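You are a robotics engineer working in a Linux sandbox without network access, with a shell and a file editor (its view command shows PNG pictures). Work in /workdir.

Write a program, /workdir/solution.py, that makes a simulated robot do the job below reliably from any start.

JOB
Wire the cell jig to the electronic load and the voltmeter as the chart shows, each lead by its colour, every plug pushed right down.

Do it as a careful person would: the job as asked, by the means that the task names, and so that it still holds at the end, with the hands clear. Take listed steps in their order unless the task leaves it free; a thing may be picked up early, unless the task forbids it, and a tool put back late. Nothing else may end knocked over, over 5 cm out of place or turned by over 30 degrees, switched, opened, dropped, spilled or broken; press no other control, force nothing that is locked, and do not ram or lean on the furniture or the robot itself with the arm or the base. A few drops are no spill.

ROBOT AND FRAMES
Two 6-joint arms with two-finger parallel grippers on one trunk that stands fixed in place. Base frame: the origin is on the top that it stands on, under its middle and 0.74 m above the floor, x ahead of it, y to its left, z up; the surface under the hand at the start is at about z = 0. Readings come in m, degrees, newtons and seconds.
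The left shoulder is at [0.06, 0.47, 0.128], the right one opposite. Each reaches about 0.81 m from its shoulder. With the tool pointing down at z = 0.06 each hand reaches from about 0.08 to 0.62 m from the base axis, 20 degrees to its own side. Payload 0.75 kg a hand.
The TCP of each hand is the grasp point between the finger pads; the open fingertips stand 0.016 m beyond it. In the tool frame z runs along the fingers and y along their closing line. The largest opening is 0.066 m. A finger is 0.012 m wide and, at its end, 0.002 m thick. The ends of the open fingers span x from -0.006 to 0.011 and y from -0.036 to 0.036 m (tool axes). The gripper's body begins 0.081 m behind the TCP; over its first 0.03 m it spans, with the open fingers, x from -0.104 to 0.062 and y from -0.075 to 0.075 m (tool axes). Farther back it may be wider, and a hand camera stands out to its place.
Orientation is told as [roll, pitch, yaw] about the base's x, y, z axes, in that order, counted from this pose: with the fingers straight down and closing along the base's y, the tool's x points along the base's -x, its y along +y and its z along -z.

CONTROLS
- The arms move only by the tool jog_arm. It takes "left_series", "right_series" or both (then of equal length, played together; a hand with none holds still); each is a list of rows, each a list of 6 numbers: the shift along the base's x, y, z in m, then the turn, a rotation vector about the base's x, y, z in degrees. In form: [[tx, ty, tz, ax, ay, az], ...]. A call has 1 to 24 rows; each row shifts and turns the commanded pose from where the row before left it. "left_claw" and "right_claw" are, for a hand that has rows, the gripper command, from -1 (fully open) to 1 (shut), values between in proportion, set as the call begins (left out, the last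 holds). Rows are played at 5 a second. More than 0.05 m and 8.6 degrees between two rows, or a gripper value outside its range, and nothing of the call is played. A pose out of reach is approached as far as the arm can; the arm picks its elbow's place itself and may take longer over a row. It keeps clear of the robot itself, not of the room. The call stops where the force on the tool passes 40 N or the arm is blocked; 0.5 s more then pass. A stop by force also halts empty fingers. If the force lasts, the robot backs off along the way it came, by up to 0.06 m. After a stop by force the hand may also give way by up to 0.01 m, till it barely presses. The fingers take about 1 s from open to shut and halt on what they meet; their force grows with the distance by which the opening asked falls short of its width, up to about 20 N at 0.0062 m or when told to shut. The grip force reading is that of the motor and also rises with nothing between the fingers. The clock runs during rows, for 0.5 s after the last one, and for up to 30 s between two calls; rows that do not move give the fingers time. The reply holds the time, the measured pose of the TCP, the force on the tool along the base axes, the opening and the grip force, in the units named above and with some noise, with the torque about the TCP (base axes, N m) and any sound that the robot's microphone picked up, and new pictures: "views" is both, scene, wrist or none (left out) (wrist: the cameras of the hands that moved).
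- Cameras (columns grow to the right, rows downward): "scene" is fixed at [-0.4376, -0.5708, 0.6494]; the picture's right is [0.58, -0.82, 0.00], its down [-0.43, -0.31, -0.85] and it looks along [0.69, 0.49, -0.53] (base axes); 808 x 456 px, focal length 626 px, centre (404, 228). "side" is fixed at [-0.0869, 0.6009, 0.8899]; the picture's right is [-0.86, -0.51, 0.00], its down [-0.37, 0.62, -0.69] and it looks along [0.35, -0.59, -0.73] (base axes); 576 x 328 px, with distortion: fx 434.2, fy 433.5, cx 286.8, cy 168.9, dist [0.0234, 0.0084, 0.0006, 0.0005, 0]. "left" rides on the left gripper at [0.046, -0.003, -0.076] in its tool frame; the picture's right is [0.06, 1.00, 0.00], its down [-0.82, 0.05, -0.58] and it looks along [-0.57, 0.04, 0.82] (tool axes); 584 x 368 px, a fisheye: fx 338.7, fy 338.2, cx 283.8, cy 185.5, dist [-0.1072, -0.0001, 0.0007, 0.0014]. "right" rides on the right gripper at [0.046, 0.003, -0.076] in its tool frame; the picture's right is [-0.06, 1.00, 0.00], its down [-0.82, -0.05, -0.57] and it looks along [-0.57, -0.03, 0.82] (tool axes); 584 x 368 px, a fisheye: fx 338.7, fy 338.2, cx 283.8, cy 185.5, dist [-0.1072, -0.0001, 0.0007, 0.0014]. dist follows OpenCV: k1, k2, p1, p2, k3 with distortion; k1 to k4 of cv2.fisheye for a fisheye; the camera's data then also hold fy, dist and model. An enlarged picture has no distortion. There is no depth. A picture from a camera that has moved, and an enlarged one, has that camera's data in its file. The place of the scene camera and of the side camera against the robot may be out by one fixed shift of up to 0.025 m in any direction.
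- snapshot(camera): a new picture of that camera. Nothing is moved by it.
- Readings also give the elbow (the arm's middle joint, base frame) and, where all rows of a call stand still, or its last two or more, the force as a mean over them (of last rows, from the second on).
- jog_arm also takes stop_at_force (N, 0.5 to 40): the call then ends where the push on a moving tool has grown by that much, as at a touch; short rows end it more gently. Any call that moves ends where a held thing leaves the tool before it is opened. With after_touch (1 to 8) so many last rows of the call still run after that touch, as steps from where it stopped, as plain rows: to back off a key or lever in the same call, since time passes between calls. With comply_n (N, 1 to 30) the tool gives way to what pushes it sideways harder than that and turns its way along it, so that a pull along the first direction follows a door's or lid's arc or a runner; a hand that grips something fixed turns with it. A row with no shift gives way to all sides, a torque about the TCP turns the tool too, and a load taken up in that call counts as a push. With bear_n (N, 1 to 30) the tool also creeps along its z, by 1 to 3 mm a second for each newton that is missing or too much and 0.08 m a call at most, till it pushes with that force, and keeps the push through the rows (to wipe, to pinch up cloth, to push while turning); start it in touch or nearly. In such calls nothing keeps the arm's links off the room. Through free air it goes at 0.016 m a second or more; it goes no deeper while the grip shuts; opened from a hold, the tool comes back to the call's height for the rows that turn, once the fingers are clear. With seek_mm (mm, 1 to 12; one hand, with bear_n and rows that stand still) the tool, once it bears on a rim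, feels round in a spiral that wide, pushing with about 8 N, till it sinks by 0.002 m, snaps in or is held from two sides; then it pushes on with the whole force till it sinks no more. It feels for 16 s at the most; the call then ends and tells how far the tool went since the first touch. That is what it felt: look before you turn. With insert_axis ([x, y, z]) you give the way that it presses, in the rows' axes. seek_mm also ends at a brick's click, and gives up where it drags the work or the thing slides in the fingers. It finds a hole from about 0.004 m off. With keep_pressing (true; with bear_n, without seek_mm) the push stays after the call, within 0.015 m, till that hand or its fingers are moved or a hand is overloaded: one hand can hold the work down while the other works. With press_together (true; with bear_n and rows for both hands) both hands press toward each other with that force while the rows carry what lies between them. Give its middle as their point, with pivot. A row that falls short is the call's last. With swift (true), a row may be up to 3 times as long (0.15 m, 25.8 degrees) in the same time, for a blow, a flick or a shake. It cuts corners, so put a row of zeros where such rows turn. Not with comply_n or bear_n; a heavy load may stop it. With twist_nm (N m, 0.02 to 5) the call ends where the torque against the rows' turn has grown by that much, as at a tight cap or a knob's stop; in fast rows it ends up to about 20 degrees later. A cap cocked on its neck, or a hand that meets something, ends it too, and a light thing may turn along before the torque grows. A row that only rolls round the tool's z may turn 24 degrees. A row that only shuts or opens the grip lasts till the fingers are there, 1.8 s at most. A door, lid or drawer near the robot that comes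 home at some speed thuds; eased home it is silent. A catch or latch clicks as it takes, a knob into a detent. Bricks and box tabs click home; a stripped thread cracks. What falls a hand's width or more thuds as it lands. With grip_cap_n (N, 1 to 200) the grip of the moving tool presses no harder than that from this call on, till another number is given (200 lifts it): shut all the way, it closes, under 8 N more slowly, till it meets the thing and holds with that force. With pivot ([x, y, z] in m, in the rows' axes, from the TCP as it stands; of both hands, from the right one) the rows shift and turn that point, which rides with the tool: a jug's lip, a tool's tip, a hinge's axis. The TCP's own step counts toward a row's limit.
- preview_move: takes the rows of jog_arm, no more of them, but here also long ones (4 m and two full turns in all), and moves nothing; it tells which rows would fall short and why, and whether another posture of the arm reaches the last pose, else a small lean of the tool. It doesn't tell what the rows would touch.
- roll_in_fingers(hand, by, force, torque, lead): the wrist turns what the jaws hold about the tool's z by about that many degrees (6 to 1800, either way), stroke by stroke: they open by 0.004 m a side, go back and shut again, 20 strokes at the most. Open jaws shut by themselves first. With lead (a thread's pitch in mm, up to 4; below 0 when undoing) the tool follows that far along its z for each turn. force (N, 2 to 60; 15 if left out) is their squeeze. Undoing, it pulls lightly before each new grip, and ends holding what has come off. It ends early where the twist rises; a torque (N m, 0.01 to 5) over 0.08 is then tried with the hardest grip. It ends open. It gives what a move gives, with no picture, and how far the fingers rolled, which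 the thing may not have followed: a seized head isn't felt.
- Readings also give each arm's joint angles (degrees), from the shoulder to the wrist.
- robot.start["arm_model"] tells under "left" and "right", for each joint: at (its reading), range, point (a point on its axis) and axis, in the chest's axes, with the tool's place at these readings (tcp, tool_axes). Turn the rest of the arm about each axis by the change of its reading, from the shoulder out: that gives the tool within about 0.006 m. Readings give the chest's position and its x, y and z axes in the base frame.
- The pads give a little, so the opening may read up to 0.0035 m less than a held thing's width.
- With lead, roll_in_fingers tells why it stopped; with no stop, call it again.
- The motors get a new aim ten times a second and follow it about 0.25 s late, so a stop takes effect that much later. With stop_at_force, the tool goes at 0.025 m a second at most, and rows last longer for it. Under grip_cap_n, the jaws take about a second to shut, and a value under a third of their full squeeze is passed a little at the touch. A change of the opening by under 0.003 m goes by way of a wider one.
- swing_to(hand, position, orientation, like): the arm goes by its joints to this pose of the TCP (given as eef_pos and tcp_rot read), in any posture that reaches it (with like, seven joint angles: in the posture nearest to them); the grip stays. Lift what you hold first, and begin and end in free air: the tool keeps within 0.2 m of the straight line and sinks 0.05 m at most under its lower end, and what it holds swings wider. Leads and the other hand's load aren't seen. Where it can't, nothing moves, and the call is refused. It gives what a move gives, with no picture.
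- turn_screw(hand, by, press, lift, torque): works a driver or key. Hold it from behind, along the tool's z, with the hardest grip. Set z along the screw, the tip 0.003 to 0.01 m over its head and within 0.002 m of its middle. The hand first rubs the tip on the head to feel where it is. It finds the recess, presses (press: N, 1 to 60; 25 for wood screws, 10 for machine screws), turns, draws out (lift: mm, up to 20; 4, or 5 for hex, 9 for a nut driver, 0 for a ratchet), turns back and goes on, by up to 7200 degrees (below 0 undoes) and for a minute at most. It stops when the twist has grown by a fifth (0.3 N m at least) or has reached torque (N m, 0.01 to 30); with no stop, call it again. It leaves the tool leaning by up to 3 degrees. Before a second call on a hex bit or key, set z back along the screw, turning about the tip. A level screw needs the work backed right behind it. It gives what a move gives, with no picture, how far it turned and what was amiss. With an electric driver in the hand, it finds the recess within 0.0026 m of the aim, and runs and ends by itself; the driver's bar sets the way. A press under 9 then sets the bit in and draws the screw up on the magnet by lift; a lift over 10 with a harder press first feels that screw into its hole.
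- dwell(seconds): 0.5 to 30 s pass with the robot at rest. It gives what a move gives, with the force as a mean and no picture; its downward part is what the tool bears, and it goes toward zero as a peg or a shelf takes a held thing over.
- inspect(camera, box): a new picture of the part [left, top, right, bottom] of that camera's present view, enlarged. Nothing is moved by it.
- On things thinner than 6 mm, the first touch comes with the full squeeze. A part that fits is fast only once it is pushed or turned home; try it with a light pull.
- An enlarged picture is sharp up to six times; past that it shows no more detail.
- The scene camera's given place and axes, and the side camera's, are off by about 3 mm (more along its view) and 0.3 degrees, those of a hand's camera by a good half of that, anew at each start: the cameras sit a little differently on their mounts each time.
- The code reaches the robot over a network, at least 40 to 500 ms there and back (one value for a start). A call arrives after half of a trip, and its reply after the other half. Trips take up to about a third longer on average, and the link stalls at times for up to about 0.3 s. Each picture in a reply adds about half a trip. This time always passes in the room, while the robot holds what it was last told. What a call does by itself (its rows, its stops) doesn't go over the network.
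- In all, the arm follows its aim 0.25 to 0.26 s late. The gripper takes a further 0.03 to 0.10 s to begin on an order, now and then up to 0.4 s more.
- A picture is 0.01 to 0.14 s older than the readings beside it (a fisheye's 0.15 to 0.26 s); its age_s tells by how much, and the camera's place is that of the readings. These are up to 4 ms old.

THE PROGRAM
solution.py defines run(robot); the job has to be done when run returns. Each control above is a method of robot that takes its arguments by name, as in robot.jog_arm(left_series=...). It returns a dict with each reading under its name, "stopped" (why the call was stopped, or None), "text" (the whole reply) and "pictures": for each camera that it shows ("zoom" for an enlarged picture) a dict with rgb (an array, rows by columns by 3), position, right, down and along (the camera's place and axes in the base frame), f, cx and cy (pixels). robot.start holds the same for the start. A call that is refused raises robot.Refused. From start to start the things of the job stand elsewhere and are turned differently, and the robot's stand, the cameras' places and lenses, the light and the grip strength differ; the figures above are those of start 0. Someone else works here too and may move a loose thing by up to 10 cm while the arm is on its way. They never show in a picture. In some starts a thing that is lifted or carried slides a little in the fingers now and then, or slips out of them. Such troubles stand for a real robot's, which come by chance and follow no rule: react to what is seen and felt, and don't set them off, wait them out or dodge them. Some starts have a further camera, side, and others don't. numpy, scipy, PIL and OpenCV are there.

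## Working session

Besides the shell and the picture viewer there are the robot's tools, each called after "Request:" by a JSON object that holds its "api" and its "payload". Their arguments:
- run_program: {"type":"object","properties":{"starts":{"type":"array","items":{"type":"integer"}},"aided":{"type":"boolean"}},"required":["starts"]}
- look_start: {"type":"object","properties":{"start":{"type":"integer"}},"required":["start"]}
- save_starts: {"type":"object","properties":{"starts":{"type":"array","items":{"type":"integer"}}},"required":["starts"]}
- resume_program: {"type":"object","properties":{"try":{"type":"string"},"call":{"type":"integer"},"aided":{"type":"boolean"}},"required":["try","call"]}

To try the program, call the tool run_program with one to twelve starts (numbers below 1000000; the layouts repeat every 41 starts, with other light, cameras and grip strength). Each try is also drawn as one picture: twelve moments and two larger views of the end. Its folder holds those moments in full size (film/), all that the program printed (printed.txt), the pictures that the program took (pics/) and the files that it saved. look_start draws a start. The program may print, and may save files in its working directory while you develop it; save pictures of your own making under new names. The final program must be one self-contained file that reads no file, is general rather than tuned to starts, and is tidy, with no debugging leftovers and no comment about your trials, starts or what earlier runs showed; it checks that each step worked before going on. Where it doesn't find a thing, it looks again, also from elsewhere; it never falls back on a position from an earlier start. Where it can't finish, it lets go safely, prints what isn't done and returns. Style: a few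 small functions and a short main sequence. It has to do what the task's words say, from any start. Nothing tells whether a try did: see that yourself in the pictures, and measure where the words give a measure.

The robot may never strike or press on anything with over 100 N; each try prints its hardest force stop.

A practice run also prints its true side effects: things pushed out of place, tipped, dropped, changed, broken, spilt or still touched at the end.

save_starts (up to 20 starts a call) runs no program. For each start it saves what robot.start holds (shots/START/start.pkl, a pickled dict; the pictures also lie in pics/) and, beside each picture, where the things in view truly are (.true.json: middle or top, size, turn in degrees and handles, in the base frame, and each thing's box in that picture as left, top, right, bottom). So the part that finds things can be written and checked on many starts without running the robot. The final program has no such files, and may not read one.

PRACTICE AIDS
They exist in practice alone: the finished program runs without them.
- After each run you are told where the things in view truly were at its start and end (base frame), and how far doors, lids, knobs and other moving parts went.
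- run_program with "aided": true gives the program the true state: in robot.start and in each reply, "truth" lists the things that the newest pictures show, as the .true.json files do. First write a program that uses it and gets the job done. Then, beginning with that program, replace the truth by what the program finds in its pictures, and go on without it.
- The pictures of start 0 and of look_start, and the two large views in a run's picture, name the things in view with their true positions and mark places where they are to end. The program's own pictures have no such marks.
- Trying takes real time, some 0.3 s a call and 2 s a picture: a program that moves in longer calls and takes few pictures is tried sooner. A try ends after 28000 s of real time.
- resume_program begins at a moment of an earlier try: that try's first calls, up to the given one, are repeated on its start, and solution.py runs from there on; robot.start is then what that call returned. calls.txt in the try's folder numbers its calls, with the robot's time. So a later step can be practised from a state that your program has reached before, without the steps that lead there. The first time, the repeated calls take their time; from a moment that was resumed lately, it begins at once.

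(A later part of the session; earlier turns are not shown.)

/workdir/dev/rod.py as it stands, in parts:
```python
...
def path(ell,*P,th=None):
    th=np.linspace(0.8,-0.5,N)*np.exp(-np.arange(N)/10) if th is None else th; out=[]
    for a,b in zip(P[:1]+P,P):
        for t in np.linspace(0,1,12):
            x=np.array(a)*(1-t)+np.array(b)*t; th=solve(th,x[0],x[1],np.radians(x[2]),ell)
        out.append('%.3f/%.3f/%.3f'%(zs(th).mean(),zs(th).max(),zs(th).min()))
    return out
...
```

Request:
{"api": "run_program", "payload": {"starts": [7175,7179,7183,7184,7185,7186,7187,7188,7189,7191,7192,7193]}}

```text
start 7175: the program ran to its end; ended at 939 s after 714 calls; force stops 0; side effects: none; picture: runs/042_start7175/film.png
truly, at the start (base frame, m): red test lead middle [0.198, -0.003, 0.004]; red banana plug middle [0.243, 0.216, 0.007], turned -69.0 degrees; red banana plug middle [0.14, -0.218, 0.007], turned 117.0 degrees; black test lead middle [0.235, -0.12, 0.003]; black banana plug middle [0.235, 0.103, 0.007], turned -178.0 degrees; black banana plug middle [0.235, -0.343, 0.007], turned -119.0 degrees; yellow test lead middle [0.126, -0.009, 0.003]; yellow banana plug middle [0.166, 0.211, 0.007], turned -108.0 degrees; yellow banana plug middle [0.085, -0.229, 0.007], turned -109.0 degrees; blue test lead middle [0.178, -0.166, 0.003]; blue banana plug middle [0.194, 0.043, 0.007], turned 154.0 degrees; blue banana plug middle [0.166, -0.379, 0.007], turned 152.0 degrees; monitor board leaflet middle [0.516, 0.605, 0.133], turned -90.0 degrees; bench voltmeter middle [0.342, -0.34, 0.02], turned -90.0 degrees; red clock module middle [0.345, 0.413, 0.016], turned 90.0 degrees; blue relay middle [0.283, 0.413, 0.024], turned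 -90.0 degrees
truly, at the end (base frame, m): red test lead middle [0.342, 0.004, 0.149]; red banana plug middle [0.289, 0.093, 0.058], turned -172.0 degrees; red banana plug middle [0.3, -0.059, 0.046], turned -17.0 degrees; black test lead middle [0.287, -0.04, 0.068]; black banana plug middle [0.292, 0.043, 0.058], turned -77.0 degrees; black banana plug middle [0.3, -0.191, 0.046], turned 162.0 degrees; yellow test lead middle [0.335, -0.24, 0.136]; yellow banana plug middle [0.3, -0.103, 0.046], turned 173.0 degrees; yellow banana plug middle [0.3, -0.365, 0.052], turned -39.0 degrees; blue test lead middle [0.358, -0.237, 0.128]; blue banana plug middle [0.3, -0.147, 0.046], turned 176.0 degrees; blue banana plug middle [0.3, -0.315, 0.052], turned 61.0 degrees; cell sensing card middle [0.283, 0.333, 0.026], turned -90.0 degrees; green terminal plug middle [0.225, 0.333, 0.019], turned -90.0 degrees; silver knob middle [0.16, 0.373, 0.014], turned 90.0 degrees; yellow blade fuse middle [0.225, 0.413, 0.018], turned -90.0 degrees
Setback: the pin did not get into the black socket of the load.
Setback: could not line the plug up with the black socket of the load.
Setback: lost sight of the black plug.
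Setback: lost sight of the black plug.
Setback: lost sight of the black plug.

start 7179: the program ran to its end; ended at 523 s after 423 calls; force stops 0; side effects: none; picture: runs/042_start7179/film.png
truly, at the start (base frame, m): red test lead middle [0.14, 0.026, 0.003]; red banana plug middle [0.2, 0.24, 0.007], turned -122.0 degrees; red banana plug middle [0.062, -0.183, 0.007], turned -129.0 degrees; black test lead middle [0.235, -0.086, 0.003]; black banana plug middle [0.227, 0.137, 0.007], turned -95.0 degrees; black banana plug middle [0.243, -0.309, 0.007], turned -96.0 degrees; yellow test lead middle [0.071, -0.115, 0.003]; yellow banana plug middle [0.022, 0.103, 0.007], turned -81.0 degrees; yellow banana plug middle [0.119, -0.333, 0.007], turned -86.0 degrees; blue test lead middle [0.183, -0.138, 0.003]; blue banana plug middle [0.174, 0.085, 0.007], turned -95.0 degrees; blue banana plug middle [0.193, -0.361, 0.007], turned -94.0 degrees; cell test jig middle [0.342, -0.075, 0.029], turned -90.0 degrees; bench voltmeter middle [0.34, -0.273, 0.02], turned -89.0 degrees; electronic load middle [0.335, 0.153, 0.023], turned -88.0 degrees; wiring chart middle [0.524, -0.075, 0.133], turned -90.0 degrees
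truly, at the end (base frame, m): red test lead middle [0.336, 0.062, 0.143]; red banana plug middle [0.292, 0.176, 0.058], turned 175.0 degrees; red banana plug middle [0.3, -0.009, 0.046], turned 8.0 degrees; black test lead middle [0.331, -0.001, 0.142]; black banana plug middle [0.294, 0.126, 0.058], turned 175.0 degrees; black banana plug middle [0.3, -0.141, 0.046], turned -3.0 degrees; yellow test lead middle [0.321, -0.155, 0.142]; yellow banana plug middle [0.3, -0.053, 0.046], turned -89.0 degrees; yellow banana plug middle [0.298, -0.299, 0.052], turned -7.0 degrees; blue test lead middle [0.339, -0.181, 0.155]; blue banana plug middle [0.3, -0.097, 0.046], turned 166.0 degrees; blue banana plug middle [0.298, -0.249, 0.052], turned 2.0 degrees; cell sensing card middle [0.283, 0.383, 0.026], turned -90.0 degrees; green terminal plug middle [0.225, 0.383, 0.019], turned -90.0 degrees; silver knob middle [0.16, 0.423, 0.014], turned 90.0 degrees; cell sensing card middle [0.345, 0.383, 0.026], turned 90.0 degrees

start 7183: the program ran to its end; ended at 522 s after 417 calls; force stops 0; side effects: none; picture: runs/042_start7183/film.png
truly, at the start (base frame, m): red test lead middle [0.205, -0.027, 0.003]; red banana plug middle [0.197, 0.196, 0.007], turned -95.0 degrees; red banana plug middle [0.214, -0.251, 0.007], turned -96.0 degrees; black test lead middle [0.288, -0.019, 0.003]; black banana plug middle [0.281, 0.205, 0.007], turned -96.0 degrees; black banana plug middle [0.294, -0.242, 0.007], turned -97.0 degrees; yellow test lead middle [0.169, 0.047, 0.003]; yellow banana plug middle [0.174, 0.27, 0.007], turned -99.0 degrees; yellow banana plug middle [0.163, -0.176, 0.007], turned -100.0 degrees; blue test lead middle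 [0.249, -0.082, 0.003]; blue banana plug middle [0.238, 0.141, 0.007], turned -95.0 degrees; blue banana plug middle [0.26, -0.305, 0.007], turned -96.0 degrees; cell test jig middle [0.392, -0.025, 0.029], turned -90.0 degrees; bench voltmeter middle [0.387, -0.253, 0.02], turned -94.0 degrees; electronic load middle [0.38, 0.205, 0.023], turned -83.0 degrees; wiring chart middle [0.574, -0.025, 0.133], turned -90.0 degrees
truly, at the end (base frame, m): red test lead middle [0.393, 0.116, 0.134]; red banana plug middle [0.335, 0.225, 0.058], turned 178.0 degrees; red banana plug middle [0.35, 0.041, 0.046], turned -7.0 degrees; black test lead middle [0.388, 0.052, 0.133]; black banana plug middle [0.342, 0.176, 0.058], turned 179.0 degrees; black banana plug middle [0.35, -0.091, 0.046], turned 4.0 degrees; yellow test lead middle [0.369, -0.143, 0.144]; yellow banana plug middle [0.35, -0.003, 0.046], turned 158.0 degrees; yellow banana plug middle [0.344, -0.275, 0.052], turned -6.0 degrees; blue test lead middle [0.396, -0.147, 0.146]; blue banana plug middle [0.35, -0.047, 0.046], turned 158.0 degrees; blue banana plug middle [0.348, -0.225, 0.052], turned -6.0 degrees; green terminal plug middle [0.275, 0.433, 0.019], turned -90.0 degrees; cell sensing card middle [0.333, 0.433, 0.026], turned -90.0 degrees; silver knob middle [0.21, 0.473, 0.014], turned 90.0 degrees; bench voltmeter middle [0.387, -0.253, 0.02], turned -94.0 degrees

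start 7184: the program ran to its end; ended at 692 s after 501 calls; force stops 0; side effects: none; picture: runs/042_start7184/film.png
truly, at the start (base frame, m): red test lead middle [0.166, 0.096, 0.003]; red banana plug middle [0.167, 0.32, 0.007], turned -98.0 degrees; red banana plug middle [0.165, -0.127, 0.007], turned -99.0 degrees; black test lead middle [0.234, 0.02, 0.003]; black banana plug middle [0.253, 0.242, 0.007], turned -126.0 degrees; black banana plug middle [0.232, -0.203, 0.007], turned -103.0 degrees; yellow test lead middle [0.106, 0.03, 0.003]; yellow banana plug middle [0.115, 0.253, 0.007], turned -99.0 degrees; yellow banana plug middle [0.098, -0.194, 0.007], turned -101.0 degrees; blue test lead middle [0.215, 0.137, 0.003]; blue banana plug middle [0.234, 0.36, 0.007], turned -106.0 degrees; blue banana plug middle [0.197, -0.086, 0.007], turned -105.0 degrees; electronic load middle [0.33, 0.242, 0.023], turned -93.0 degrees; bench voltmeter middle [0.34, -0.167, 0.02], turned -96.0 degrees; cell test jig middle [0.342, 0.025, 0.029], turned -90.0 degrees; wiring chart middle [0.532, 0.053, 0.133], turned -90.0 degrees
truly, at the end (base frame, m): red test lead middle [0.294, 0.173, 0.06]; red banana plug middle [0.289, 0.27, 0.058], turned -174.0 degrees; red banana plug middle [0.3, 0.091, 0.046], turned 2.0 degrees; black test lead middle [0.332, 0.104, 0.127]; black banana plug middle [0.286, 0.22, 0.058], turned 5.0 degrees; black banana plug middle [0.3, -0.041, 0.046], turned -4.0 degrees; yellow test lead middle [0.298, -0.093, 0.098]; yellow banana plug middle [0.3, 0.047, 0.046], turned -179.0 degrees; yellow banana plug middle [0.296, -0.187, 0.052], turned -4.0 degrees; blue test lead middle [0.286, -0.067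, 0.063]; blue banana plug middle [0.3, 0.003, 0.046], turned 165.0 degrees; blue banana plug middle [0.301, -0.138, 0.052], turned -3.0 degrees; electronic load middle [0.33, 0.243, 0.023], turned -93.0 degrees; cell sensing card middle [0.283, 0.483, 0.026], turned -90.0 degrees; green terminal plug middle [0.225, 0.483, 0.019], turned -90.0 degrees; cell sensing card middle [0.345, 0.483, 0.026], turned 90.0 degrees
Setback: the fingers did not get round the black plug.

start 7185: the program ran to its end; ended at 729 s after 458 calls; force stops 0; side effects: none; picture: runs/042_start7185/film.png
truly, at the start (base frame, m): red test lead middle [0.237, -0.162, 0.003]; red banana plug middle [0.239, 0.061, 0.007], turned -98.0 degrees; red banana plug middle [0.235, -0.386, 0.007], turned -99.0 degrees; black test lead middle [0.336, -0.06, 0.003]; black banana plug middle [0.341, 0.163, 0.007], turned -99.0 degrees; black banana plug middle [0.331, -0.284, 0.007], turned -100.0 degrees; yellow test lead middle [0.189, 0.039, 0.003]; yellow banana plug middle [0.171, 0.261, 0.007], turned -93.0 degrees; yellow banana plug middle [0.207, -0.184, 0.007], turned -94.0 degrees; blue test lead middle [0.282, -0.07, 0.003]; blue banana plug middle [0.294, 0.153, 0.007], turned -101.0 degrees; blue banana plug middle [0.27, -0.294, 0.007], turned -102.0 degrees; bench voltmeter middle [0.429, -0.285, 0.02], turned -82.0 degrees; electronic load middle [0.442, 0.145, 0.023], turned -90.0 degrees; cell test jig middle [0.442, -0.075, 0.029], turned -90.0 degrees; wiring chart middle [0.624, -0.075, 0.133], turned -90.0 degrees
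truly, at the end (base frame, m): red test lead middle [0.445, 0.051, 0.13]; red banana plug middle [0.4, 0.17, 0.058], turned -178.0 degrees; red banana plug middle [0.396, -0.012, 0.046], turned -19.0 degrees; black test lead middle [0.444, -0.014, 0.134]; black banana plug middle [0.4, 0.12, 0.058], turned -179.0 degrees; black banana plug middle [0.4, -0.144, 0.046], turned -22.0 degrees; yellow test lead middle [0.417, -0.19, 0.147]; yellow banana plug middle [0.397, -0.056, 0.046], turned 168.0 degrees; yellow banana plug middle [0.391, -0.316, 0.052], turned -9.0 degrees; blue test lead middle [0.432, -0.196, 0.152]; blue banana plug middle [0.398, -0.1, 0.046], turned 163.0 degrees; blue banana plug middle [0.384, -0.266, 0.052], turned -19.0 degrees; silver knob middle [0.26, 0.423, 0.014], turned 90.0 degrees; green terminal plug middle [0.325, 0.383, 0.019], turned -90.0 degrees; cell sensing card middle [0.383, 0.383, 0.026], turned -90.0 degrees; yellow blade fuse middle [0.325, 0.463, 0.018], turned -90.0 degrees
Setback: could not line the plug up with the black socket of the jig.

start 7186: the program ran to its end; ended at 552 s after 422 calls; force stops 0; side effects: none; picture: runs/042_start7186/film.png
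truly, at the start (base frame, m): red test lead middle [0.22, -0.089, 0.004]; red banana plug middle [0.255, 0.132, 0.007], turned -122.0 degrees; red banana plug middle [0.175, -0.307, 0.007], turned -55.0 degrees; black test lead middle [0.332, -0.118, 0.003]; black banana plug middle [0.331, 0.105, 0.007], turned -97.0 degrees; black banana plug middle [0.334, -0.342, 0.007], turned -98.0 degrees; yellow test lead middle [0.217, -0.143, 0.003]; yellow banana plug middle [0.203, 0.064, 0.007], turned 157.0 degrees; yellow banana plug middle [0.239, -0.355, 0.007], turned 163.0 degrees; blue test lead middle [0.292, -0.169, 0.003]; blue banana plug middle [0.297, 0.054, 0.007], turned -99.0 degrees; blue banana plug middle [0.287, -0.393, 0.007], turned -100.0 degrees; bench voltmeter middle [0.431, -0.32, 0.02], turned -80.0 degrees; electronic load middle [0.428, 0.064, 0.023], turned -87.0 degrees; cell test jig middle [0.442, -0.125, 0.029], turned -90.0 degrees; wiring chart middle [0.624, -0.125, 0.133], turned -90.0 degrees
truly, at the end (base frame, m): red test lead middle [0.45, -0.018, 0.115]; red banana plug middle [0.385, 0.087, 0.058], turned -178.0 degrees; red banana plug middle [0.4, -0.059, 0.046], turned 7.0 degrees; black test lead middle [0.455, -0.076, 0.121]; black banana plug middle [0.388, 0.037, 0.058], turned -178.0 degrees; black banana plug middle [0.4, -0.191, 0.046], turned -2.0 degrees; yellow test lead middle [0.424, -0.238, 0.1]; yellow banana plug middle [0.4, -0.103, 0.046], turned 176.0 degrees; yellow banana plug middle [0.394, -0.352, 0.052], turned -7.0 degrees; blue test lead middle [0.458, -0.24, 0.118]; blue banana plug middle [0.4, -0.147, 0.046], turned 163.0 degrees; blue banana plug middle [0.385, -0.303, 0.052], turned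 -13.0 degrees; silver knob middle [0.26, 0.373, 0.014], turned 90.0 degrees; green terminal plug middle [0.325, 0.333, 0.019], turned -90.0 degrees; yellow blade fuse middle [0.325, 0.413, 0.018], turned -90.0 degrees; cell sensing card middle [0.383, 0.333, 0.026], turned -90.0 degrees

start 7187: the program ran to its end; ended at 686 s after 511 calls; force stops 2, the hardest at 40 N; side effects: none; picture: runs/042_start7187/film.png
truly, at the start (base frame, m): red test lead middle [0.209, -0.169, 0.003]; red banana plug middle [0.209, 0.054, 0.007], turned -97.0 degrees; red banana plug middle [0.209, -0.393, 0.007], turned -98.0 degrees; black test lead middle [0.275, -0.119, 0.003]; black banana plug middle [0.276, 0.104, 0.007], turned -97.0 degrees; black banana plug middle [0.275, -0.343, 0.007], turned -98.0 degrees; yellow test lead middle [0.154, -0.088, 0.003]; yellow banana plug middle [0.147, 0.136, 0.007], turned -96.0 degrees; yellow banana plug middle [0.161, -0.311, 0.007], turned -97.0 degrees; blue test lead middle [0.243, -0.086, 0.003]; blue banana plug middle [0.245, 0.137, 0.007], turned -98.0 degrees; blue banana plug middle [0.242, -0.31, 0.007], turned -99.0 degrees; electronic load middle [0.388, 0.07, 0.023], turned -96.0 degrees; cell test jig middle [0.392, -0.125, 0.029], turned -90.0 degrees; bench voltmeter middle [0.373, -0.345, 0.02], turned -89.0 degrees; wiring chart middle [0.574, -0.125, 0.133], turned -90.0 degrees
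truly, at the end (base frame, m): red test lead middle [0.39, -0.008, 0.143]; red banana plug middle [0.349, 0.099, 0.058], turned 178.0 degrees; red banana plug middle [0.346, -0.049, 0.046], turned -17.0 degrees; black test lead middle [0.382, -0.057, 0.143]; black banana plug middle [0.344, 0.049, 0.058], turned -177.0 degrees; black banana plug middle [0.332, -0.18, 0.046], turned -14.0 degrees; yellow test lead middle [0.354, -0.236, 0.144]; yellow banana plug middle [0.342, -0.093, 0.046], turned 163.0 degrees; yellow banana plug middle [0.332, -0.37, 0.052], turned -23.0 degrees; blue test lead middle [0.365, -0.238, 0.158]; blue banana plug middle [0.337, -0.136, 0.048], turned 156.0 degrees; blue banana plug middle [0.331, -0.32, 0.052], turned -18.0 degrees; green terminal plug middle [0.275, 0.333, 0.019], turned -90.0 degrees; silver knob middle [0.21, 0.373, 0.014], turned 90.0 degrees; cell sensing card middle [0.333, 0.333, 0.026], turned -90.0 degrees; yellow blade fuse middle [0.275, 0.413, 0.018], turned -90.0 degrees
Setback: the plug did not go home in the blue socket of the jig.
Not done: the blue socket of the jig has no plug pushed right down.

start 7188: the program ran to its end; ended at 514 s after 429 calls; force stops 0; side effects: none; picture: runs/042_start7188/film.png
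truly, at the start (base frame, m): red test lead middle [0.194, 0.091, 0.003]; red banana plug middle [0.205, 0.314, 0.007], turned -100.0 degrees; red banana plug middle [0.184, -0.132, 0.007], turned -101.0 degrees; black test lead middle [0.286, 0.042, 0.003]; black banana plug middle [0.287, 0.265, 0.007], turned -98.0 degrees; black banana plug middle [0.286, -0.182, 0.007], turned -99.0 degrees; yellow test lead middle [0.158, 0.115, 0.003]; yellow banana plug middle [0.17, 0.338, 0.007], turned -101.0 degrees; yellow banana plug middle [0.146, -0.108, 0.007], turned -102.0 degrees; blue test lead middle [0.231, 0.0, 0.003]; blue banana plug middle [0.228, 0.224, 0.007], turned -96.0 degrees; blue banana plug middle [0.235, -0.223, 0.007], turned -98.0 degrees; electronic load middle [0.388, 0.217, 0.023], turned -91.0 degrees; bench voltmeter middle [0.382, -0.173, 0.02], turned -88.0 degrees; cell test jig middle [0.392, 0.025, 0.029], turned -90.0 degrees; wiring chart middle [0.582, 0.122, 0.133], turned -90.0 degrees
truly, at the end (base frame, m): red test lead middle [0.396, 0.14, 0.139]; red banana plug middle [0.346, 0.243, 0.058], turned 178.0 degrees; red banana plug middle [0.35, 0.091, 0.046], turned -1.0 degrees; black test lead middle [0.395, 0.089, 0.138]; black banana plug middle [0.345, 0.193, 0.058], turned 178.0 degrees; black banana plug middle [0.35, -0.041, 0.046], turned -2.0 degrees; yellow test lead middle [0.374, -0.084, 0.147]; yellow banana plug middle [0.35, 0.047, 0.046], turned 179.0 degrees; yellow banana plug middle [0.341, -0.199, 0.052], turned -4.0 degrees; blue test lead middle [0.398, -0.083, 0.143]; blue banana plug middle [0.35, 0.003, 0.046], turned 164.0 degrees; blue banana plug middle [0.339, -0.15, 0.052], turned -8.0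 degrees; green terminal plug middle [0.275, 0.483, 0.019], turned -90.0 degrees; cell sensing card middle [0.333, 0.483, 0.026], turned -90.0 degrees; silver knob middle [0.21, 0.523, 0.014], turned 90.0 degrees; electronic load middle [0.388, 0.217, 0.023], turned -91.0 degrees

start 7189: the program ran to its end; ended at 740 s after 483 calls; force stops 0; side effects: none; picture: runs/042_start7189/film.png
truly, at the start (base frame, m): red test lead middle [0.151, 0.145, 0.003]; red banana plug middle [0.154, 0.368, 0.007], turned -98.0 degrees; red banana plug middle [0.149, -0.079, 0.007], turned -99.0 degrees; black test lead middle [0.242, 0.194, 0.003]; black banana plug middle [0.233, 0.417, 0.007], turned -95.0 degrees; black banana plug middle [0.25, -0.029, 0.007], turned -96.0 degrees; yellow test lead middle [0.073, 0.07, 0.003]; yellow banana plug middle [0.101, 0.292, 0.007], turned -105.0 degrees; yellow banana plug middle [0.045, -0.152, 0.007], turned -106.0 degrees; blue test lead middle [0.204, 0.152, 0.003]; blue banana plug middle [0.2, 0.375, 0.007], turned -96.0 degrees; blue banana plug middle [0.208, -0.072, 0.007], turned -97.0 degrees; bench voltmeter middle [0.334, -0.143, 0.02], turned -99.0 degrees; cell test jig middle [0.342, 0.075, 0.029], turned -90.0 degrees; electronic load middle [0.343, 0.274, 0.023], turned -92.0 degrees; wiring chart middle [0.531, 0.094, 0.133], turned -91.0 degrees
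truly, at the end (base frame, m): red test lead middle [0.35, 0.193, 0.136]; red banana plug middle [0.302, 0.3, 0.058], turned -176.0 degrees; red banana plug middle [0.3, 0.141, 0.046], turned 18.0 degrees; black test lead middle [0.344, 0.136, 0.141]; black banana plug middle [0.3, 0.25, 0.058], turned 180.0 degrees; black banana plug middle [0.3, 0.009, 0.046], turned -8.0 degrees; yellow test lead middle [0.319, -0.043, 0.144]; yellow banana plug middle [0.3, 0.097, 0.046], turned -176.0 degrees; yellow banana plug middle [0.288, -0.161, 0.052], turned 4.0 degrees; blue test lead middle [0.342, -0.017, 0.085]; blue banana plug middle [0.3, 0.053, 0.046], turned 165.0 degrees; blue banana plug middle [0.297, -0.111, 0.052], turned 3.0 degrees; electronic load middle [0.343, 0.274, 0.023], turned -92.0 degrees; cell sensing card middle [0.283, 0.533, 0.026], turned -90.0 degrees; green terminal plug middle [0.225, 0.533, 0.019], turned -90.0 degrees; bench voltmeter middle [0.334, -0.143, 0.02], turned -99.0 degrees
Setback: the plug did not go home in the red socket of the load.

start 7191: the program ran to its end; ended at 560 s after 408 calls; force stops 0; side effects: none; picture: runs/042_start7191/film.png
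truly, at the start (base frame, m): red test lead middle [0.249, 0.029, 0.003]; red banana plug middle [0.239, 0.252, 0.007], turned -95.0 degrees; red banana plug middle [0.259, -0.194, 0.007], turned -96.0 degrees; black test lead middle [0.334, -0.088, 0.003]; black banana plug middle [0.326, 0.135, 0.007], turned -95.0 degrees; black banana plug middle [0.342, -0.311, 0.007], turned -96.0 degrees; yellow test lead middle [0.208, -0.099, 0.003]; yellow banana plug middle [0.18, 0.122, 0.007], turned -90.0 degrees; yellow banana plug middle [0.236, -0.321, 0.007], turned -91.0 degrees; blue test lead middle [0.275, -0.068, 0.003]; blue banana plug middle [0.27, 0.155, 0.007], turned -96.0 degrees; blue banana plug middle [0.28, -0.291, 0.007], turned -97.0 degrees; electronic load middle [0.429, 0.155, 0.023], turned -88.0 degrees; cell test jig middle [0.442, -0.075, 0.029], turned -90.0 degrees; bench voltmeter middle [0.437, -0.281, 0.02], turned -85.0 degrees; wiring chart middle [0.621, -0.08, 0.133], turned -90.0 degrees
truly, at the end (base frame, m): red test lead middle [0.437, 0.066, 0.14]; red banana plug middle [0.386, 0.178, 0.058], turned -177.0 degrees; red banana plug middle [0.4, -0.009, 0.046], turned -16.0 degrees; black test lead middle [0.431, 0.002, 0.139]; black banana plug middle [0.388, 0.128, 0.058], turned 178.0 degrees; black banana plug middle [0.4, -0.141, 0.046], turned 5.0 degrees; yellow test lead middle [0.425, -0.188, 0.146]; yellow banana plug middle [0.4, -0.053, 0.046], turned 158.0 degrees; yellow banana plug middle [0.398, -0.31, 0.052], turned 0.0 degrees; blue test lead middle [0.436, -0.188, 0.154]; blue banana plug middle [0.4, -0.097, 0.046], turned 158.0 degrees; blue banana plug middle [0.394, -0.26, 0.052], turned -6.0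 degrees; silver knob middle [0.26, 0.423, 0.014], turned 90.0 degrees; green terminal plug middle [0.325, 0.383, 0.019], turned -90.0 degrees; cell sensing card middle [0.383, 0.383, 0.026], turned -90.0 degrees; yellow blade fuse middle [0.325, 0.463, 0.018], turned -90.0 degrees

start 7192: the program ran to its end; ended at 600 s after 433 calls; force stops 0; side effects: none; picture: runs/042_start7192/film.png
truly, at the start (base frame, m): red test lead middle [0.25, -0.067, 0.003]; red banana plug middle [0.248, 0.157, 0.007], turned -97.0 degrees; red banana plug middle [0.253, -0.29, 0.007], turned -98.0 degrees; black test lead middle [0.331, -0.088, 0.003]; black banana plug middle [0.337, 0.136, 0.007], turned -99.0 degrees; black banana plug middle [0.326, -0.311, 0.007], turned -100.0 degrees; yellow test lead middle [0.174, -0.131, 0.003]; yellow banana plug middle [0.151, 0.091, 0.007], turned -92.0 degrees; yellow banana plug middle [0.196, -0.354, 0.007], turned -93.0 degrees; blue test lead middle [0.282, -0.073, 0.003]; blue banana plug middle [0.279, 0.15, 0.007], turned -97.0 degrees; blue banana plug middle [0.285, -0.297, 0.007], turned -98.0 degrees; electronic load middle [0.435, 0.147, 0.023], turned -90.0 degrees; bench voltmeter middle [0.424, -0.29, 0.02], turned -87.0 degrees; cell test jig middle [0.442, -0.075, 0.029], turned -90.0 degrees; wiring chart middle [0.626, -0.089, 0.133], turned -88.0 degrees
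truly, at the end (base frame, m): red test lead middle [0.454, 0.061, 0.125]; red banana plug middle [0.393, 0.172, 0.058], turned -177.0 degrees; red banana plug middle [0.4, -0.007, 0.046], turned -7.0 degrees; black test lead middle [0.44, 0.002, 0.129]; black banana plug middle [0.394, 0.122, 0.058], turned -178.0 degrees; black banana plug middle [0.397, -0.139, 0.046], turned -3.0 degrees; yellow test lead middle [0.411, -0.196, 0.144]; yellow banana plug middle [0.399, -0.051, 0.046], turned 168.0 degrees; yellow banana plug middle [0.384, -0.317, 0.052], turned -7.0 degrees; blue test lead middle [0.423, -0.192, 0.156]; blue banana plug middle [0.398, -0.095, 0.046], turned 167.0 degrees; blue banana plug middle [0.381, -0.267, 0.052], turned -27.0 degrees; silver knob middle [0.26, 0.423, 0.014], turned 90.0 degrees; green terminal plug middle [0.325, 0.383, 0.019], turned -90.0 degrees; cell sensing card middle [0.383, 0.383, 0.026], turned -90.0 degrees; yellow blade fuse middle [0.325, 0.463, 0.018], turned -90.0 degrees

start 7193: the program ran to its end; ended at 508 s after 407 calls; force stops 0; side effects: none; picture: runs/042_start7193/film.png
truly, at the start (base frame, m): red test lead middle [0.2, -0.007, 0.003]; red banana plug middle [0.203, 0.216, 0.007], turned -98.0 degrees; red banana plug middle [0.197, -0.231, 0.007], turned -99.0 degrees; black test lead middle [0.285, -0.02, 0.003]; black banana plug middle [0.285, 0.204, 0.007], turned -104.0 degrees; black banana plug middle [0.285, -0.243, 0.007], turned -105.0 degrees; yellow test lead middle [0.128, -0.041, 0.003]; yellow banana plug middle [0.139, 0.182, 0.007], turned -100.0 degrees; yellow banana plug middle [0.118, -0.264, 0.007], turned -101.0 degrees; blue test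 lead middle [0.243, -0.115, 0.003]; blue banana plug middle [0.232, 0.108, 0.007], turned -94.0 degrees; blue banana plug middle [0.254, -0.338, 0.007], turned -95.0 degrees; bench voltmeter middle [0.384, -0.216, 0.02], turned -99.0 degrees; electronic load middle [0.388, 0.172, 0.023], turned -84.0 degrees; cell test jig middle [0.392, -0.025, 0.029], turned -90.0 degrees; wiring chart middle [0.574, -0.025, 0.133], turned -90.0 degrees
truly, at the end (base frame, m): red test lead middle [0.388, 0.089, 0.148]; red banana plug middle [0.344, 0.192, 0.058], turned 178.0 degrees; red banana plug middle [0.35, 0.041, 0.046], turned -6.0 degrees; black test lead middle [0.388, 0.037, 0.147]; black banana plug middle [0.349, 0.142, 0.058], turned 178.0 degrees; black banana plug middle [0.35, -0.091, 0.046], turned 5.0 degrees; yellow test lead middle [0.341, -0.134, 0.088]; yellow banana plug middle [0.35, -0.003, 0.046], turned 163.0 degrees; yellow banana plug middle [0.339, -0.234, 0.052], turned 0.0 degrees; blue test lead middle [0.39, -0.127, 0.155]; blue banana plug middle [0.35, -0.047, 0.046], turned 164.0 degrees; blue banana plug middle [0.347, -0.185, 0.052], turned 4.0 degrees; green terminal plug middle [0.275, 0.433, 0.019], turned -90.0 degrees; cell sensing card middle [0.333, 0.433, 0.026], turned -90.0 degrees; silver knob middle [0.21, 0.473, 0.014], turned 90.0 degrees; yellow blade fuse middle [0.275, 0.513, 0.018], turned -90.0 degrees
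```

```bash
cd /workdir && cat > dev/sheet.py <<'E'
import sys, os, glob, json
from PIL import Image, ImageDraw
run,a,b=sys.argv[1],int(sys.argv[2]),int(sys.argv[3])
S=int(sys.argv[4]) if len(sys.argv)>4 else 300
fs=[f for f in sorted(glob.glob(f'runs/{run}/pics/*_zoom.png')) if a<=int(os.path.basename(f).split('_')[0])<=b]
cols=1500//S; rows=(len(fs)+cols-1)//cols
im=Image.new('RGB',(S*cols,S*rows))
for i,f in enumerate(fs):
    x=Image.open(f).convert('RGB'); x.thumbnail((S,S))
    ImageDraw.Draw(x).text((4,4),os.path.basename(f).split('_')[0],fill=(255,0,255))
    im.paste(x,((i%cols)*S,(i//cols)*S))
im.save('dev/out/sheet.png'); print(len(fs))
E
cat > dev/pc.py <<'E'
# picture number -> call number and time
import sys, glob, os
run=sys.argv[1]
calls=[l.split() for l in open(f'runs/{run}/calls.txt')]
ins=[c for c in calls if c[-1]=='inspect']
fs=sorted(int(os.path.basename(f).split('_')[0]) for f in glob.glob(f'runs/{run}/pics/*_zoom.png'))
a,b=int(sys.argv[2]),int(sys.argv[3])
print(' '.join(f'p{f}=c{c[0]}@{c[1]}' for f,c in zip(fs,ins) if a<=f<=b))
E
python dev/sheet.py 042_start7187 150 340 187; python dev/pc.py 042_start7187 150 340
```

```text
42
p150=c126@171.2 p157=c132@179.7 p160=c135@184.1 p164=c138@189.1 p166=c140@194.4 p168=c142@196.9 p172=c145@200.2 p175=c148@203.1 p178=c151@207.1 p181=c153@211.8 p183=c155@213.6 p185=c157@216.5 p189=c161@220.8 p191=c163@222.6 p194=c165@225.3 p196=c167@226.8 p198=c169@229.0 p216=c185@250.2 p241=c208@287.8 p269=c234@324.1 p277=c241@336.1 p279=c243@338.6 p281=c245@341.5 p285=c248@346.4 p288=c251@350.8 p290=c253@354.0 p292=c255@358.4 p294=c257@361.3 p298=c260@365.4 p301=c263@369.0 p304=c266@373.0 p306=c268@377.7 p308=c270@379.5 p310=c272@381.2 p315=c276@385.7 p317=c278@387.2 p319=c280@389.0 p321=c282@391.3 p323=c284@393.9 p330=c291@402.3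 p337=c297@412.3 p339=c299@415.1
```

View /workdir/dev/out/sheet.png

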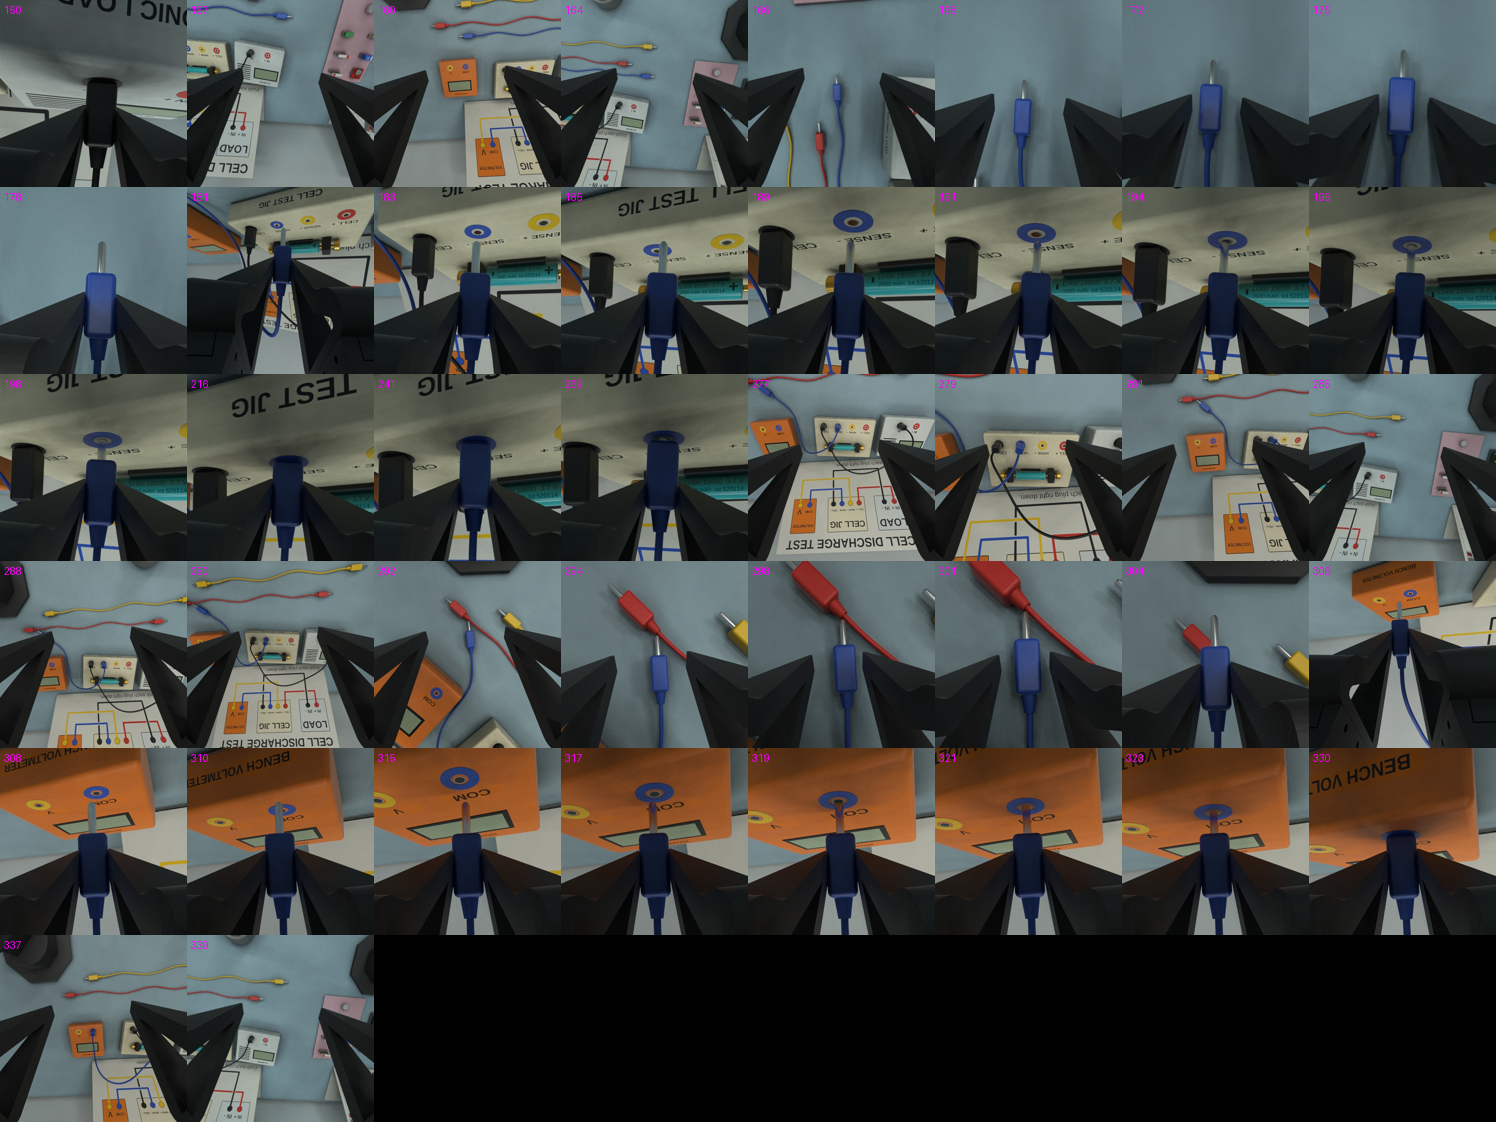

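```bash
cd /workdir && cp solution.py dev/final_042.py && cp -r src dev/src_042 && cat src/z_dev.py | head -150; sed -n '/^class Insertion/,/^def plan_insertion/p' src/f_work.py | grep -n "#dev"; cat dev/brief.sh dev/part.sh dev/ed.py; python build.py
```

```text
import json as _json, time as _time
np.set_printoptions(precision=1, suppress=True, linewidth=250)
_LOG = {}
_STATE = dict(setbacks=0, calls=0, t=0.0, truth=[])
def _file(name):
    if name not in _LOG: _LOG[name] = open(name, "w")
    return _LOG[name]
def note(*a, level=1):
    s = " ".join(str(x) for x in a); _STATE["setbacks"] += s.startswith("SETBACK")
    print("%4d %6.1f %s" % (_STATE["calls"], _STATE["t"], s), file=_file("log2.txt"), flush=True)
    if level == 1: print("%4d %6.1f %s" % (_STATE["calls"], _STATE["t"], s), file=_file("log.txt"), flush=True)
def mm(v): return "[" + " ".join("%.1f" % (1000 * x) for x in np.ravel(v)) + "]"
def angles(pose): return "ypr[%.0f %.1f %.1f]" % tuple(Rotation.from_matrix(pose.R).as_euler("ZYX", degrees=True))
def note_move(arm, r, n):
    _STATE["arm"] = arm
    odd = r["stopped"] or r.get("heard") or abs(arm.angles(arm.pose) - arm.joints).max() > 20 or "short" in r["text"]
    note("    mv", arm.name[0], n, mm(arm.pose.p), "trail", mm(arm.pose.p - arm.aim.p), "F", arm.force, "w %.1f" % (1000 * arm.width), "q", arm.joints.round().astype(int), *(["!!", r["stopped"], r.get("heard"), [l for l in r["text"].split("\n") if "short" in l]] if odd else []), level=1 if odd else 2)
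    print(_json.dumps(dict(n=_STATE["calls"], arm=arm.name, aim=arm.angles(arm.aim).tolist(), q=arm.angles(arm.pose).tolist(), F=arm.force.tolist(), M=r[arm.name + "_moment"])), file=_file("moves.jsonl"), flush=True)
def note_look(arm): pass
def note_fit(view, shape, pose, contrast, agreement):
    print(_json.dumps(dict(n=_STATE["calls"], eye=view.eye.p.tolist(), shape=shape.__name__, p=pose.p.tolist(), R=pose.R.tolist(), c=float(contrast), q=float(agreement))), file=_file("fits.jsonl"), flush=True)
def true_plug(colour, near):
    T = [t for t in _STATE["truth"] if t["name"] == colour + " banana plug"]
    if not T: return ""
    t = min(T, key=lambda t: np.linalg.norm(np.subtract(t["centre"], near)))
    return "TRUE %s tilt %s" % (t["centre"], t.get("tilt"))
def true_lead(colour): return [(t["centre"], t["top_z"]) for t in _STATE["truth"] if t["name"] == colour + " test lead"]
class _Spy:
    def __init__(s, robot): s._r = robot; s.start = robot.start; s.Refused = robot.Refused
    def __getattr__(s, name):
        def call(**k):
            r = getattr(s._r, name)(**k); _STATE["calls"] += 1; _STATE["t"] = r.get("t", _STATE["t"])
            if r.get("truth"): _STATE["truth"] = r["truth"]
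            return r
        return call
_run = run
def run(robot):
    t0 = _time.time()
    try: _run(_Spy(robot))
    finally: note("END wall %.0f cpu %.0f" % (_time.time() - t0, _time.process_time()))
class suppress(suppress):
    def __exit__(s, t, e, tb):
        if t and tb.tb_frame.f_code.co_name != "drift": note("  retry: suppressed", e)
        return super().__exit__(t, e, tb)
36:        self.tell()  #dev
46:        self.tell()  #dev
47:    def tell(self):  #dev
48:        plug = self.arm.pose @ self.grip.inverse(); A = upright(self.ring, self.azimuth, 0).R @ about("y", -90) @ about("z", 180)  #dev
49:        note("   ins q%.2f" % self.ring.q, "tip", mm(self.ring.R @ self.tip @ A), "tilt", np.degrees(plug.R[:, 0] @ A)[:2], "held", show_grip(self.grip), "F", self.arm.force, true_plug(self.socket.colour, plug.p))  #dev
106:        note("  pushed", arm.force, self.snapped)  #dev
120:        note("  retry: regrip")  #dev
138:        note("  retry: pulled out"); self.tell()  #dev
for d in /workdir/runs/$1_start*; do echo "== $(basename $d)"; grep -E "${2:-SETBACK|END|!! stop|short|DONE|retry|seek|lay down|touched}" $d/log.txt | sed 's/  */ /g; s/^ //; s/ (the readings.*//; s/the \([a-z]*\) socket of the/\1/; s/stopped in row . ([a-z]* hand): //; s/; the commanded pose is now the measured one//; s/it sank and bears again, or is held from two sides/sank/; s/the [a-z]* tool went since the first touch: //' | cut -d' ' -f1,3- | cut -c1-${3:-200}; done
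awk -v a=$2 -v b=$3 '$1>=a && $1<=b' /workdir/runs/$1/log${4:-}.txt | sed 's/  */ /g; s/\[ /[/g; s/^ //' | cut -d' ' -f1,3- | cut -c1-${5:-190}
def edit(name,*pairs):
    import glob
    p=glob.glob(f'/workdir/src/{name}_*.py')[0]; s=open(p).read()
    for pr in pairs:
        if len(pr)==2:
            assert s.count(pr[0])==1,(s.count(pr[0]),pr[0]); s=s.replace(*pr)
        else:
            assert s.count(pr[0])==1,(s.count(pr[0]),pr[0]); a=s.index(pr[0]); b=s.index(pr[1],a+1) if pr[1] else len(s); s=s[:a]+pr[2]+s[b:]
    open(p,'w').write(s)
1384 lines
```

Request:
{"api": "run_program", "payload": {"starts": [7187,7189,7185,7175], "aided": true}}

```text
start 7187: the program ran to its end; ended at 638 s after 485 calls; force stops 0; side effects: none; picture: runs/043_start7187/film.png
truly, at the start (base frame, m): red test lead middle [0.209, -0.169, 0.003]; red banana plug middle [0.209, 0.054, 0.007], turned -97.0 degrees; red banana plug middle [0.209, -0.393, 0.007], turned -98.0 degrees; black test lead middle [0.275, -0.119, 0.003]; black banana plug middle [0.276, 0.104, 0.007], turned -97.0 degrees; black banana plug middle [0.275, -0.343, 0.007], turned -98.0 degrees; yellow test lead middle [0.154, -0.088, 0.003]; yellow banana plug middle [0.147, 0.136, 0.007], turned -96.0 degrees; yellow banana plug middle [0.161, -0.311, 0.007], turned -97.0 degrees; blue test lead middle [0.243, -0.086, 0.003]; blue banana plug middle [0.245, 0.137, 0.007], turned -98.0 degrees; blue banana plug middle [0.242, -0.31, 0.007], turned -99.0 degrees; electronic load middle [0.388, 0.07, 0.023], turned -96.0 degrees; cell test jig middle [0.392, -0.125, 0.029], turned -90.0 degrees; bench voltmeter middle [0.373, -0.345, 0.02], turned -89.0 degrees; wiring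 chart middle [0.574, -0.125, 0.133], turned -90.0 degrees
truly, at the end (base frame, m): red test lead middle [0.389, -0.006, 0.144]; red banana plug middle [0.349, 0.099, 0.058], turned 177.0 degrees; red banana plug middle [0.347, -0.041, 0.046], turned -12.0 degrees; black test lead middle [0.381, -0.053, 0.145]; black banana plug middle [0.344, 0.049, 0.058], turned -177.0 degrees; black banana plug middle [0.331, -0.173, 0.046], turned -15.0 degrees; yellow test lead middle [0.354, -0.232, 0.141]; yellow banana plug middle [0.342, -0.085, 0.046], turned 167.0 degrees; yellow banana plug middle [0.332, -0.37, 0.052], turned -22.0 degrees; blue test lead middle [0.365, -0.234, 0.155]; blue banana plug middle [0.336, -0.129, 0.046], turned 154.0 degrees; blue banana plug middle [0.331, -0.32, 0.052], turned -22.0 degrees; green terminal plug middle [0.275, 0.333, 0.019], turned -90.0 degrees; silver knob middle [0.21, 0.373, 0.014], turned 90.0 degrees; cell sensing card middle [0.333, 0.333, 0.026], turned -90.0 degrees; yellow blade fuse middle [0.275, 0.413, 0.018], turned -90.0 degrees

start 7189: the program ran to its end; ended at 726 s after 486 calls; force stops 0; side effects: none; picture: runs/043_start7189/film.png
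truly, at the start (base frame, m): red test lead middle [0.151, 0.145, 0.003]; red banana plug middle [0.154, 0.368, 0.007], turned -98.0 degrees; red banana plug middle [0.149, -0.079, 0.007], turned -99.0 degrees; black test lead middle [0.242, 0.194, 0.003]; black banana plug middle [0.233, 0.417, 0.007], turned -95.0 degrees; black banana plug middle [0.25, -0.029, 0.007], turned -96.0 degrees; yellow test lead middle [0.073, 0.07, 0.003]; yellow banana plug middle [0.101, 0.292, 0.007], turned -105.0 degrees; yellow banana plug middle [0.045, -0.152, 0.007], turned -106.0 degrees; blue test lead middle [0.204, 0.152, 0.003]; blue banana plug middle [0.2, 0.375, 0.007], turned -96.0 degrees; blue banana plug middle [0.208, -0.072, 0.007], turned -97.0 degrees; bench voltmeter middle [0.334, -0.143, 0.02], turned -99.0 degrees; cell test jig middle [0.342, 0.075, 0.029], turned -90.0 degrees; electronic load middle [0.343, 0.274, 0.023], turned -92.0 degrees; wiring chart middle [0.531, 0.094, 0.133], turned -91.0 degrees
truly, at the end (base frame, m): red test lead middle [0.348, 0.194, 0.138]; red banana plug middle [0.302, 0.3, 0.058], turned -171.0 degrees; red banana plug middle [0.3, 0.141, 0.046], turned 17.0 degrees; black test lead middle [0.343, 0.136, 0.142]; black banana plug middle [0.3, 0.25, 0.058], turned 180.0 degrees; black banana plug middle [0.3, 0.009, 0.046], turned -7.0 degrees; yellow test lead middle [0.318, -0.043, 0.145]; yellow banana plug middle [0.3, 0.097, 0.046], turned -176.0 degrees; yellow banana plug middle [0.289, -0.161, 0.052], turned 3.0 degrees; blue test lead middle [0.343, -0.018, 0.085]; blue banana plug middle [0.3, 0.053, 0.046], turned 166.0 degrees; blue banana plug middle [0.297, -0.111, 0.052], turned 3.0 degrees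; electronic load middle [0.343, 0.274, 0.023], turned -92.0 degrees; cell sensing card middle [0.283, 0.533, 0.026], turned -90.0 degrees; green terminal plug middle [0.225, 0.533, 0.019], turned -90.0 degrees; bench voltmeter middle [0.334, -0.143, 0.02], turned -99.0 degrees

start 7185: the program ran to its end; ended at 745 s after 474 calls; force stops 0; side effects: none; picture: runs/043_start7185/film.png
truly, at the start (base frame, m): red test lead middle [0.237, -0.162, 0.003]; red banana plug middle [0.239, 0.061, 0.007], turned -98.0 degrees; red banana plug middle [0.235, -0.386, 0.007], turned -99.0 degrees; black test lead middle [0.336, -0.06, 0.003]; black banana plug middle [0.341, 0.163, 0.007], turned -99.0 degrees; black banana plug middle [0.331, -0.284, 0.007], turned -100.0 degrees; yellow test lead middle [0.189, 0.039, 0.003]; yellow banana plug middle [0.171, 0.261, 0.007], turned -93.0 degrees; yellow banana plug middle [0.207, -0.184, 0.007], turned -94.0 degrees; blue test lead middle [0.282, -0.07, 0.003]; blue banana plug middle [0.294, 0.153, 0.007], turned -101.0 degrees; blue banana plug middle [0.27, -0.294, 0.007], turned -102.0 degrees; bench voltmeter middle [0.429, -0.285, 0.02], turned -82.0 degrees; electronic load middle [0.442, 0.145, 0.023], turned -90.0 degrees; cell test jig middle [0.442, -0.075, 0.029], turned -90.0 degrees; wiring chart middle [0.624, -0.075, 0.133], turned -90.0 degrees
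truly, at the end (base frame, m): red test lead middle [0.449, 0.052, 0.13]; red banana plug middle [0.4, 0.17, 0.058], turned -178.0 degrees; red banana plug middle [0.4, -0.009, 0.046], turned -18.0 degrees; black test lead middle [0.446, -0.011, 0.134]; black banana plug middle [0.4, 0.12, 0.058], turned -178.0 degrees; black banana plug middle [0.4, -0.141, 0.046], turned -3.0 degrees; yellow test lead middle [0.416, -0.196, 0.13]; yellow banana plug middle [0.4, -0.053, 0.046], turned 161.0 degrees; yellow banana plug middle [0.391, -0.316, 0.052], turned -9.0 degrees; blue test lead middle [0.435, -0.193, 0.15]; blue banana plug middle [0.4, -0.097, 0.046], turned 162.0 degrees; blue banana plug middle [0.384, -0.266, 0.052], turned -14.0 degrees; silver knob middle [0.26, 0.423, 0.014], turned 90.0 degrees; green terminal plug middle [0.325, 0.383, 0.019], turned -90.0 degrees; cell sensing card middle [0.383, 0.383, 0.026], turned -90.0 degrees; yellow blade fuse middle [0.325, 0.463, 0.018], turned -90.0 degrees

start 7175: the program ran to its end; ended at 547 s after 443 calls; force stops 0; side effects: none; picture: runs/043_start7175/film.png
truly, at the start (base frame, m): red test lead middle [0.198, -0.003, 0.004]; red banana plug middle [0.243, 0.216, 0.007], turned -69.0 degrees; red banana plug middle [0.14, -0.218, 0.007], turned 117.0 degrees; black test lead middle [0.235, -0.12, 0.003]; black banana plug middle [0.235, 0.103, 0.007], turned -178.0 degrees; black banana plug middle [0.235, -0.343, 0.007], turned -119.0 degrees; yellow test lead middle [0.126, -0.009, 0.003]; yellow banana plug middle [0.166, 0.211, 0.007], turned -108.0 degrees; yellow banana plug middle [0.085, -0.229, 0.007], turned -109.0 degrees; blue test lead middle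 [0.178, -0.166, 0.003]; blue banana plug middle [0.194, 0.043, 0.007], turned 154.0 degrees; blue banana plug middle [0.166, -0.379, 0.007], turned 152.0 degrees; monitor board leaflet middle [0.516, 0.605, 0.133], turned -90.0 degrees; bench voltmeter middle [0.342, -0.34, 0.02], turned -90.0 degrees; red clock module middle [0.345, 0.413, 0.016], turned 90.0 degrees; blue relay middle [0.283, 0.413, 0.024], turned -90.0 degrees
truly, at the end (base frame, m): red test lead middle [0.347, -0.015, 0.124]; red banana plug middle [0.289, 0.093, 0.058], turned -176.0 degrees; red banana plug middle [0.3, -0.059, 0.046], turned -13.0 degrees; black test lead middle [0.352, -0.074, 0.129]; black banana plug middle [0.292, 0.043, 0.058], turned 179.0 degrees; black banana plug middle [0.3, -0.191, 0.046], turned -13.0 degrees; yellow test lead middle [0.34, -0.24, 0.128]; yellow banana plug middle [0.3, -0.103, 0.046], turned 174.0 degrees; yellow banana plug middle [0.3, -0.365, 0.052], turned -38.0 degrees; blue test lead middle [0.286, -0.185, 0.062]; blue banana plug middle [0.3, -0.147, 0.046], turned 177.0 degrees; blue banana plug middle [0.3, -0.315, 0.052], turned -28.0 degrees; cell sensing card middle [0.283, 0.333, 0.026], turned -90.0 degrees; green terminal plug middle [0.225, 0.333, 0.019], turned -90.0 degrees; yellow blade fuse middle [0.225, 0.413, 0.018], turned -90.0 degrees; silver knob middle [0.16, 0.373, 0.014], turned 90.0 degrees
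```

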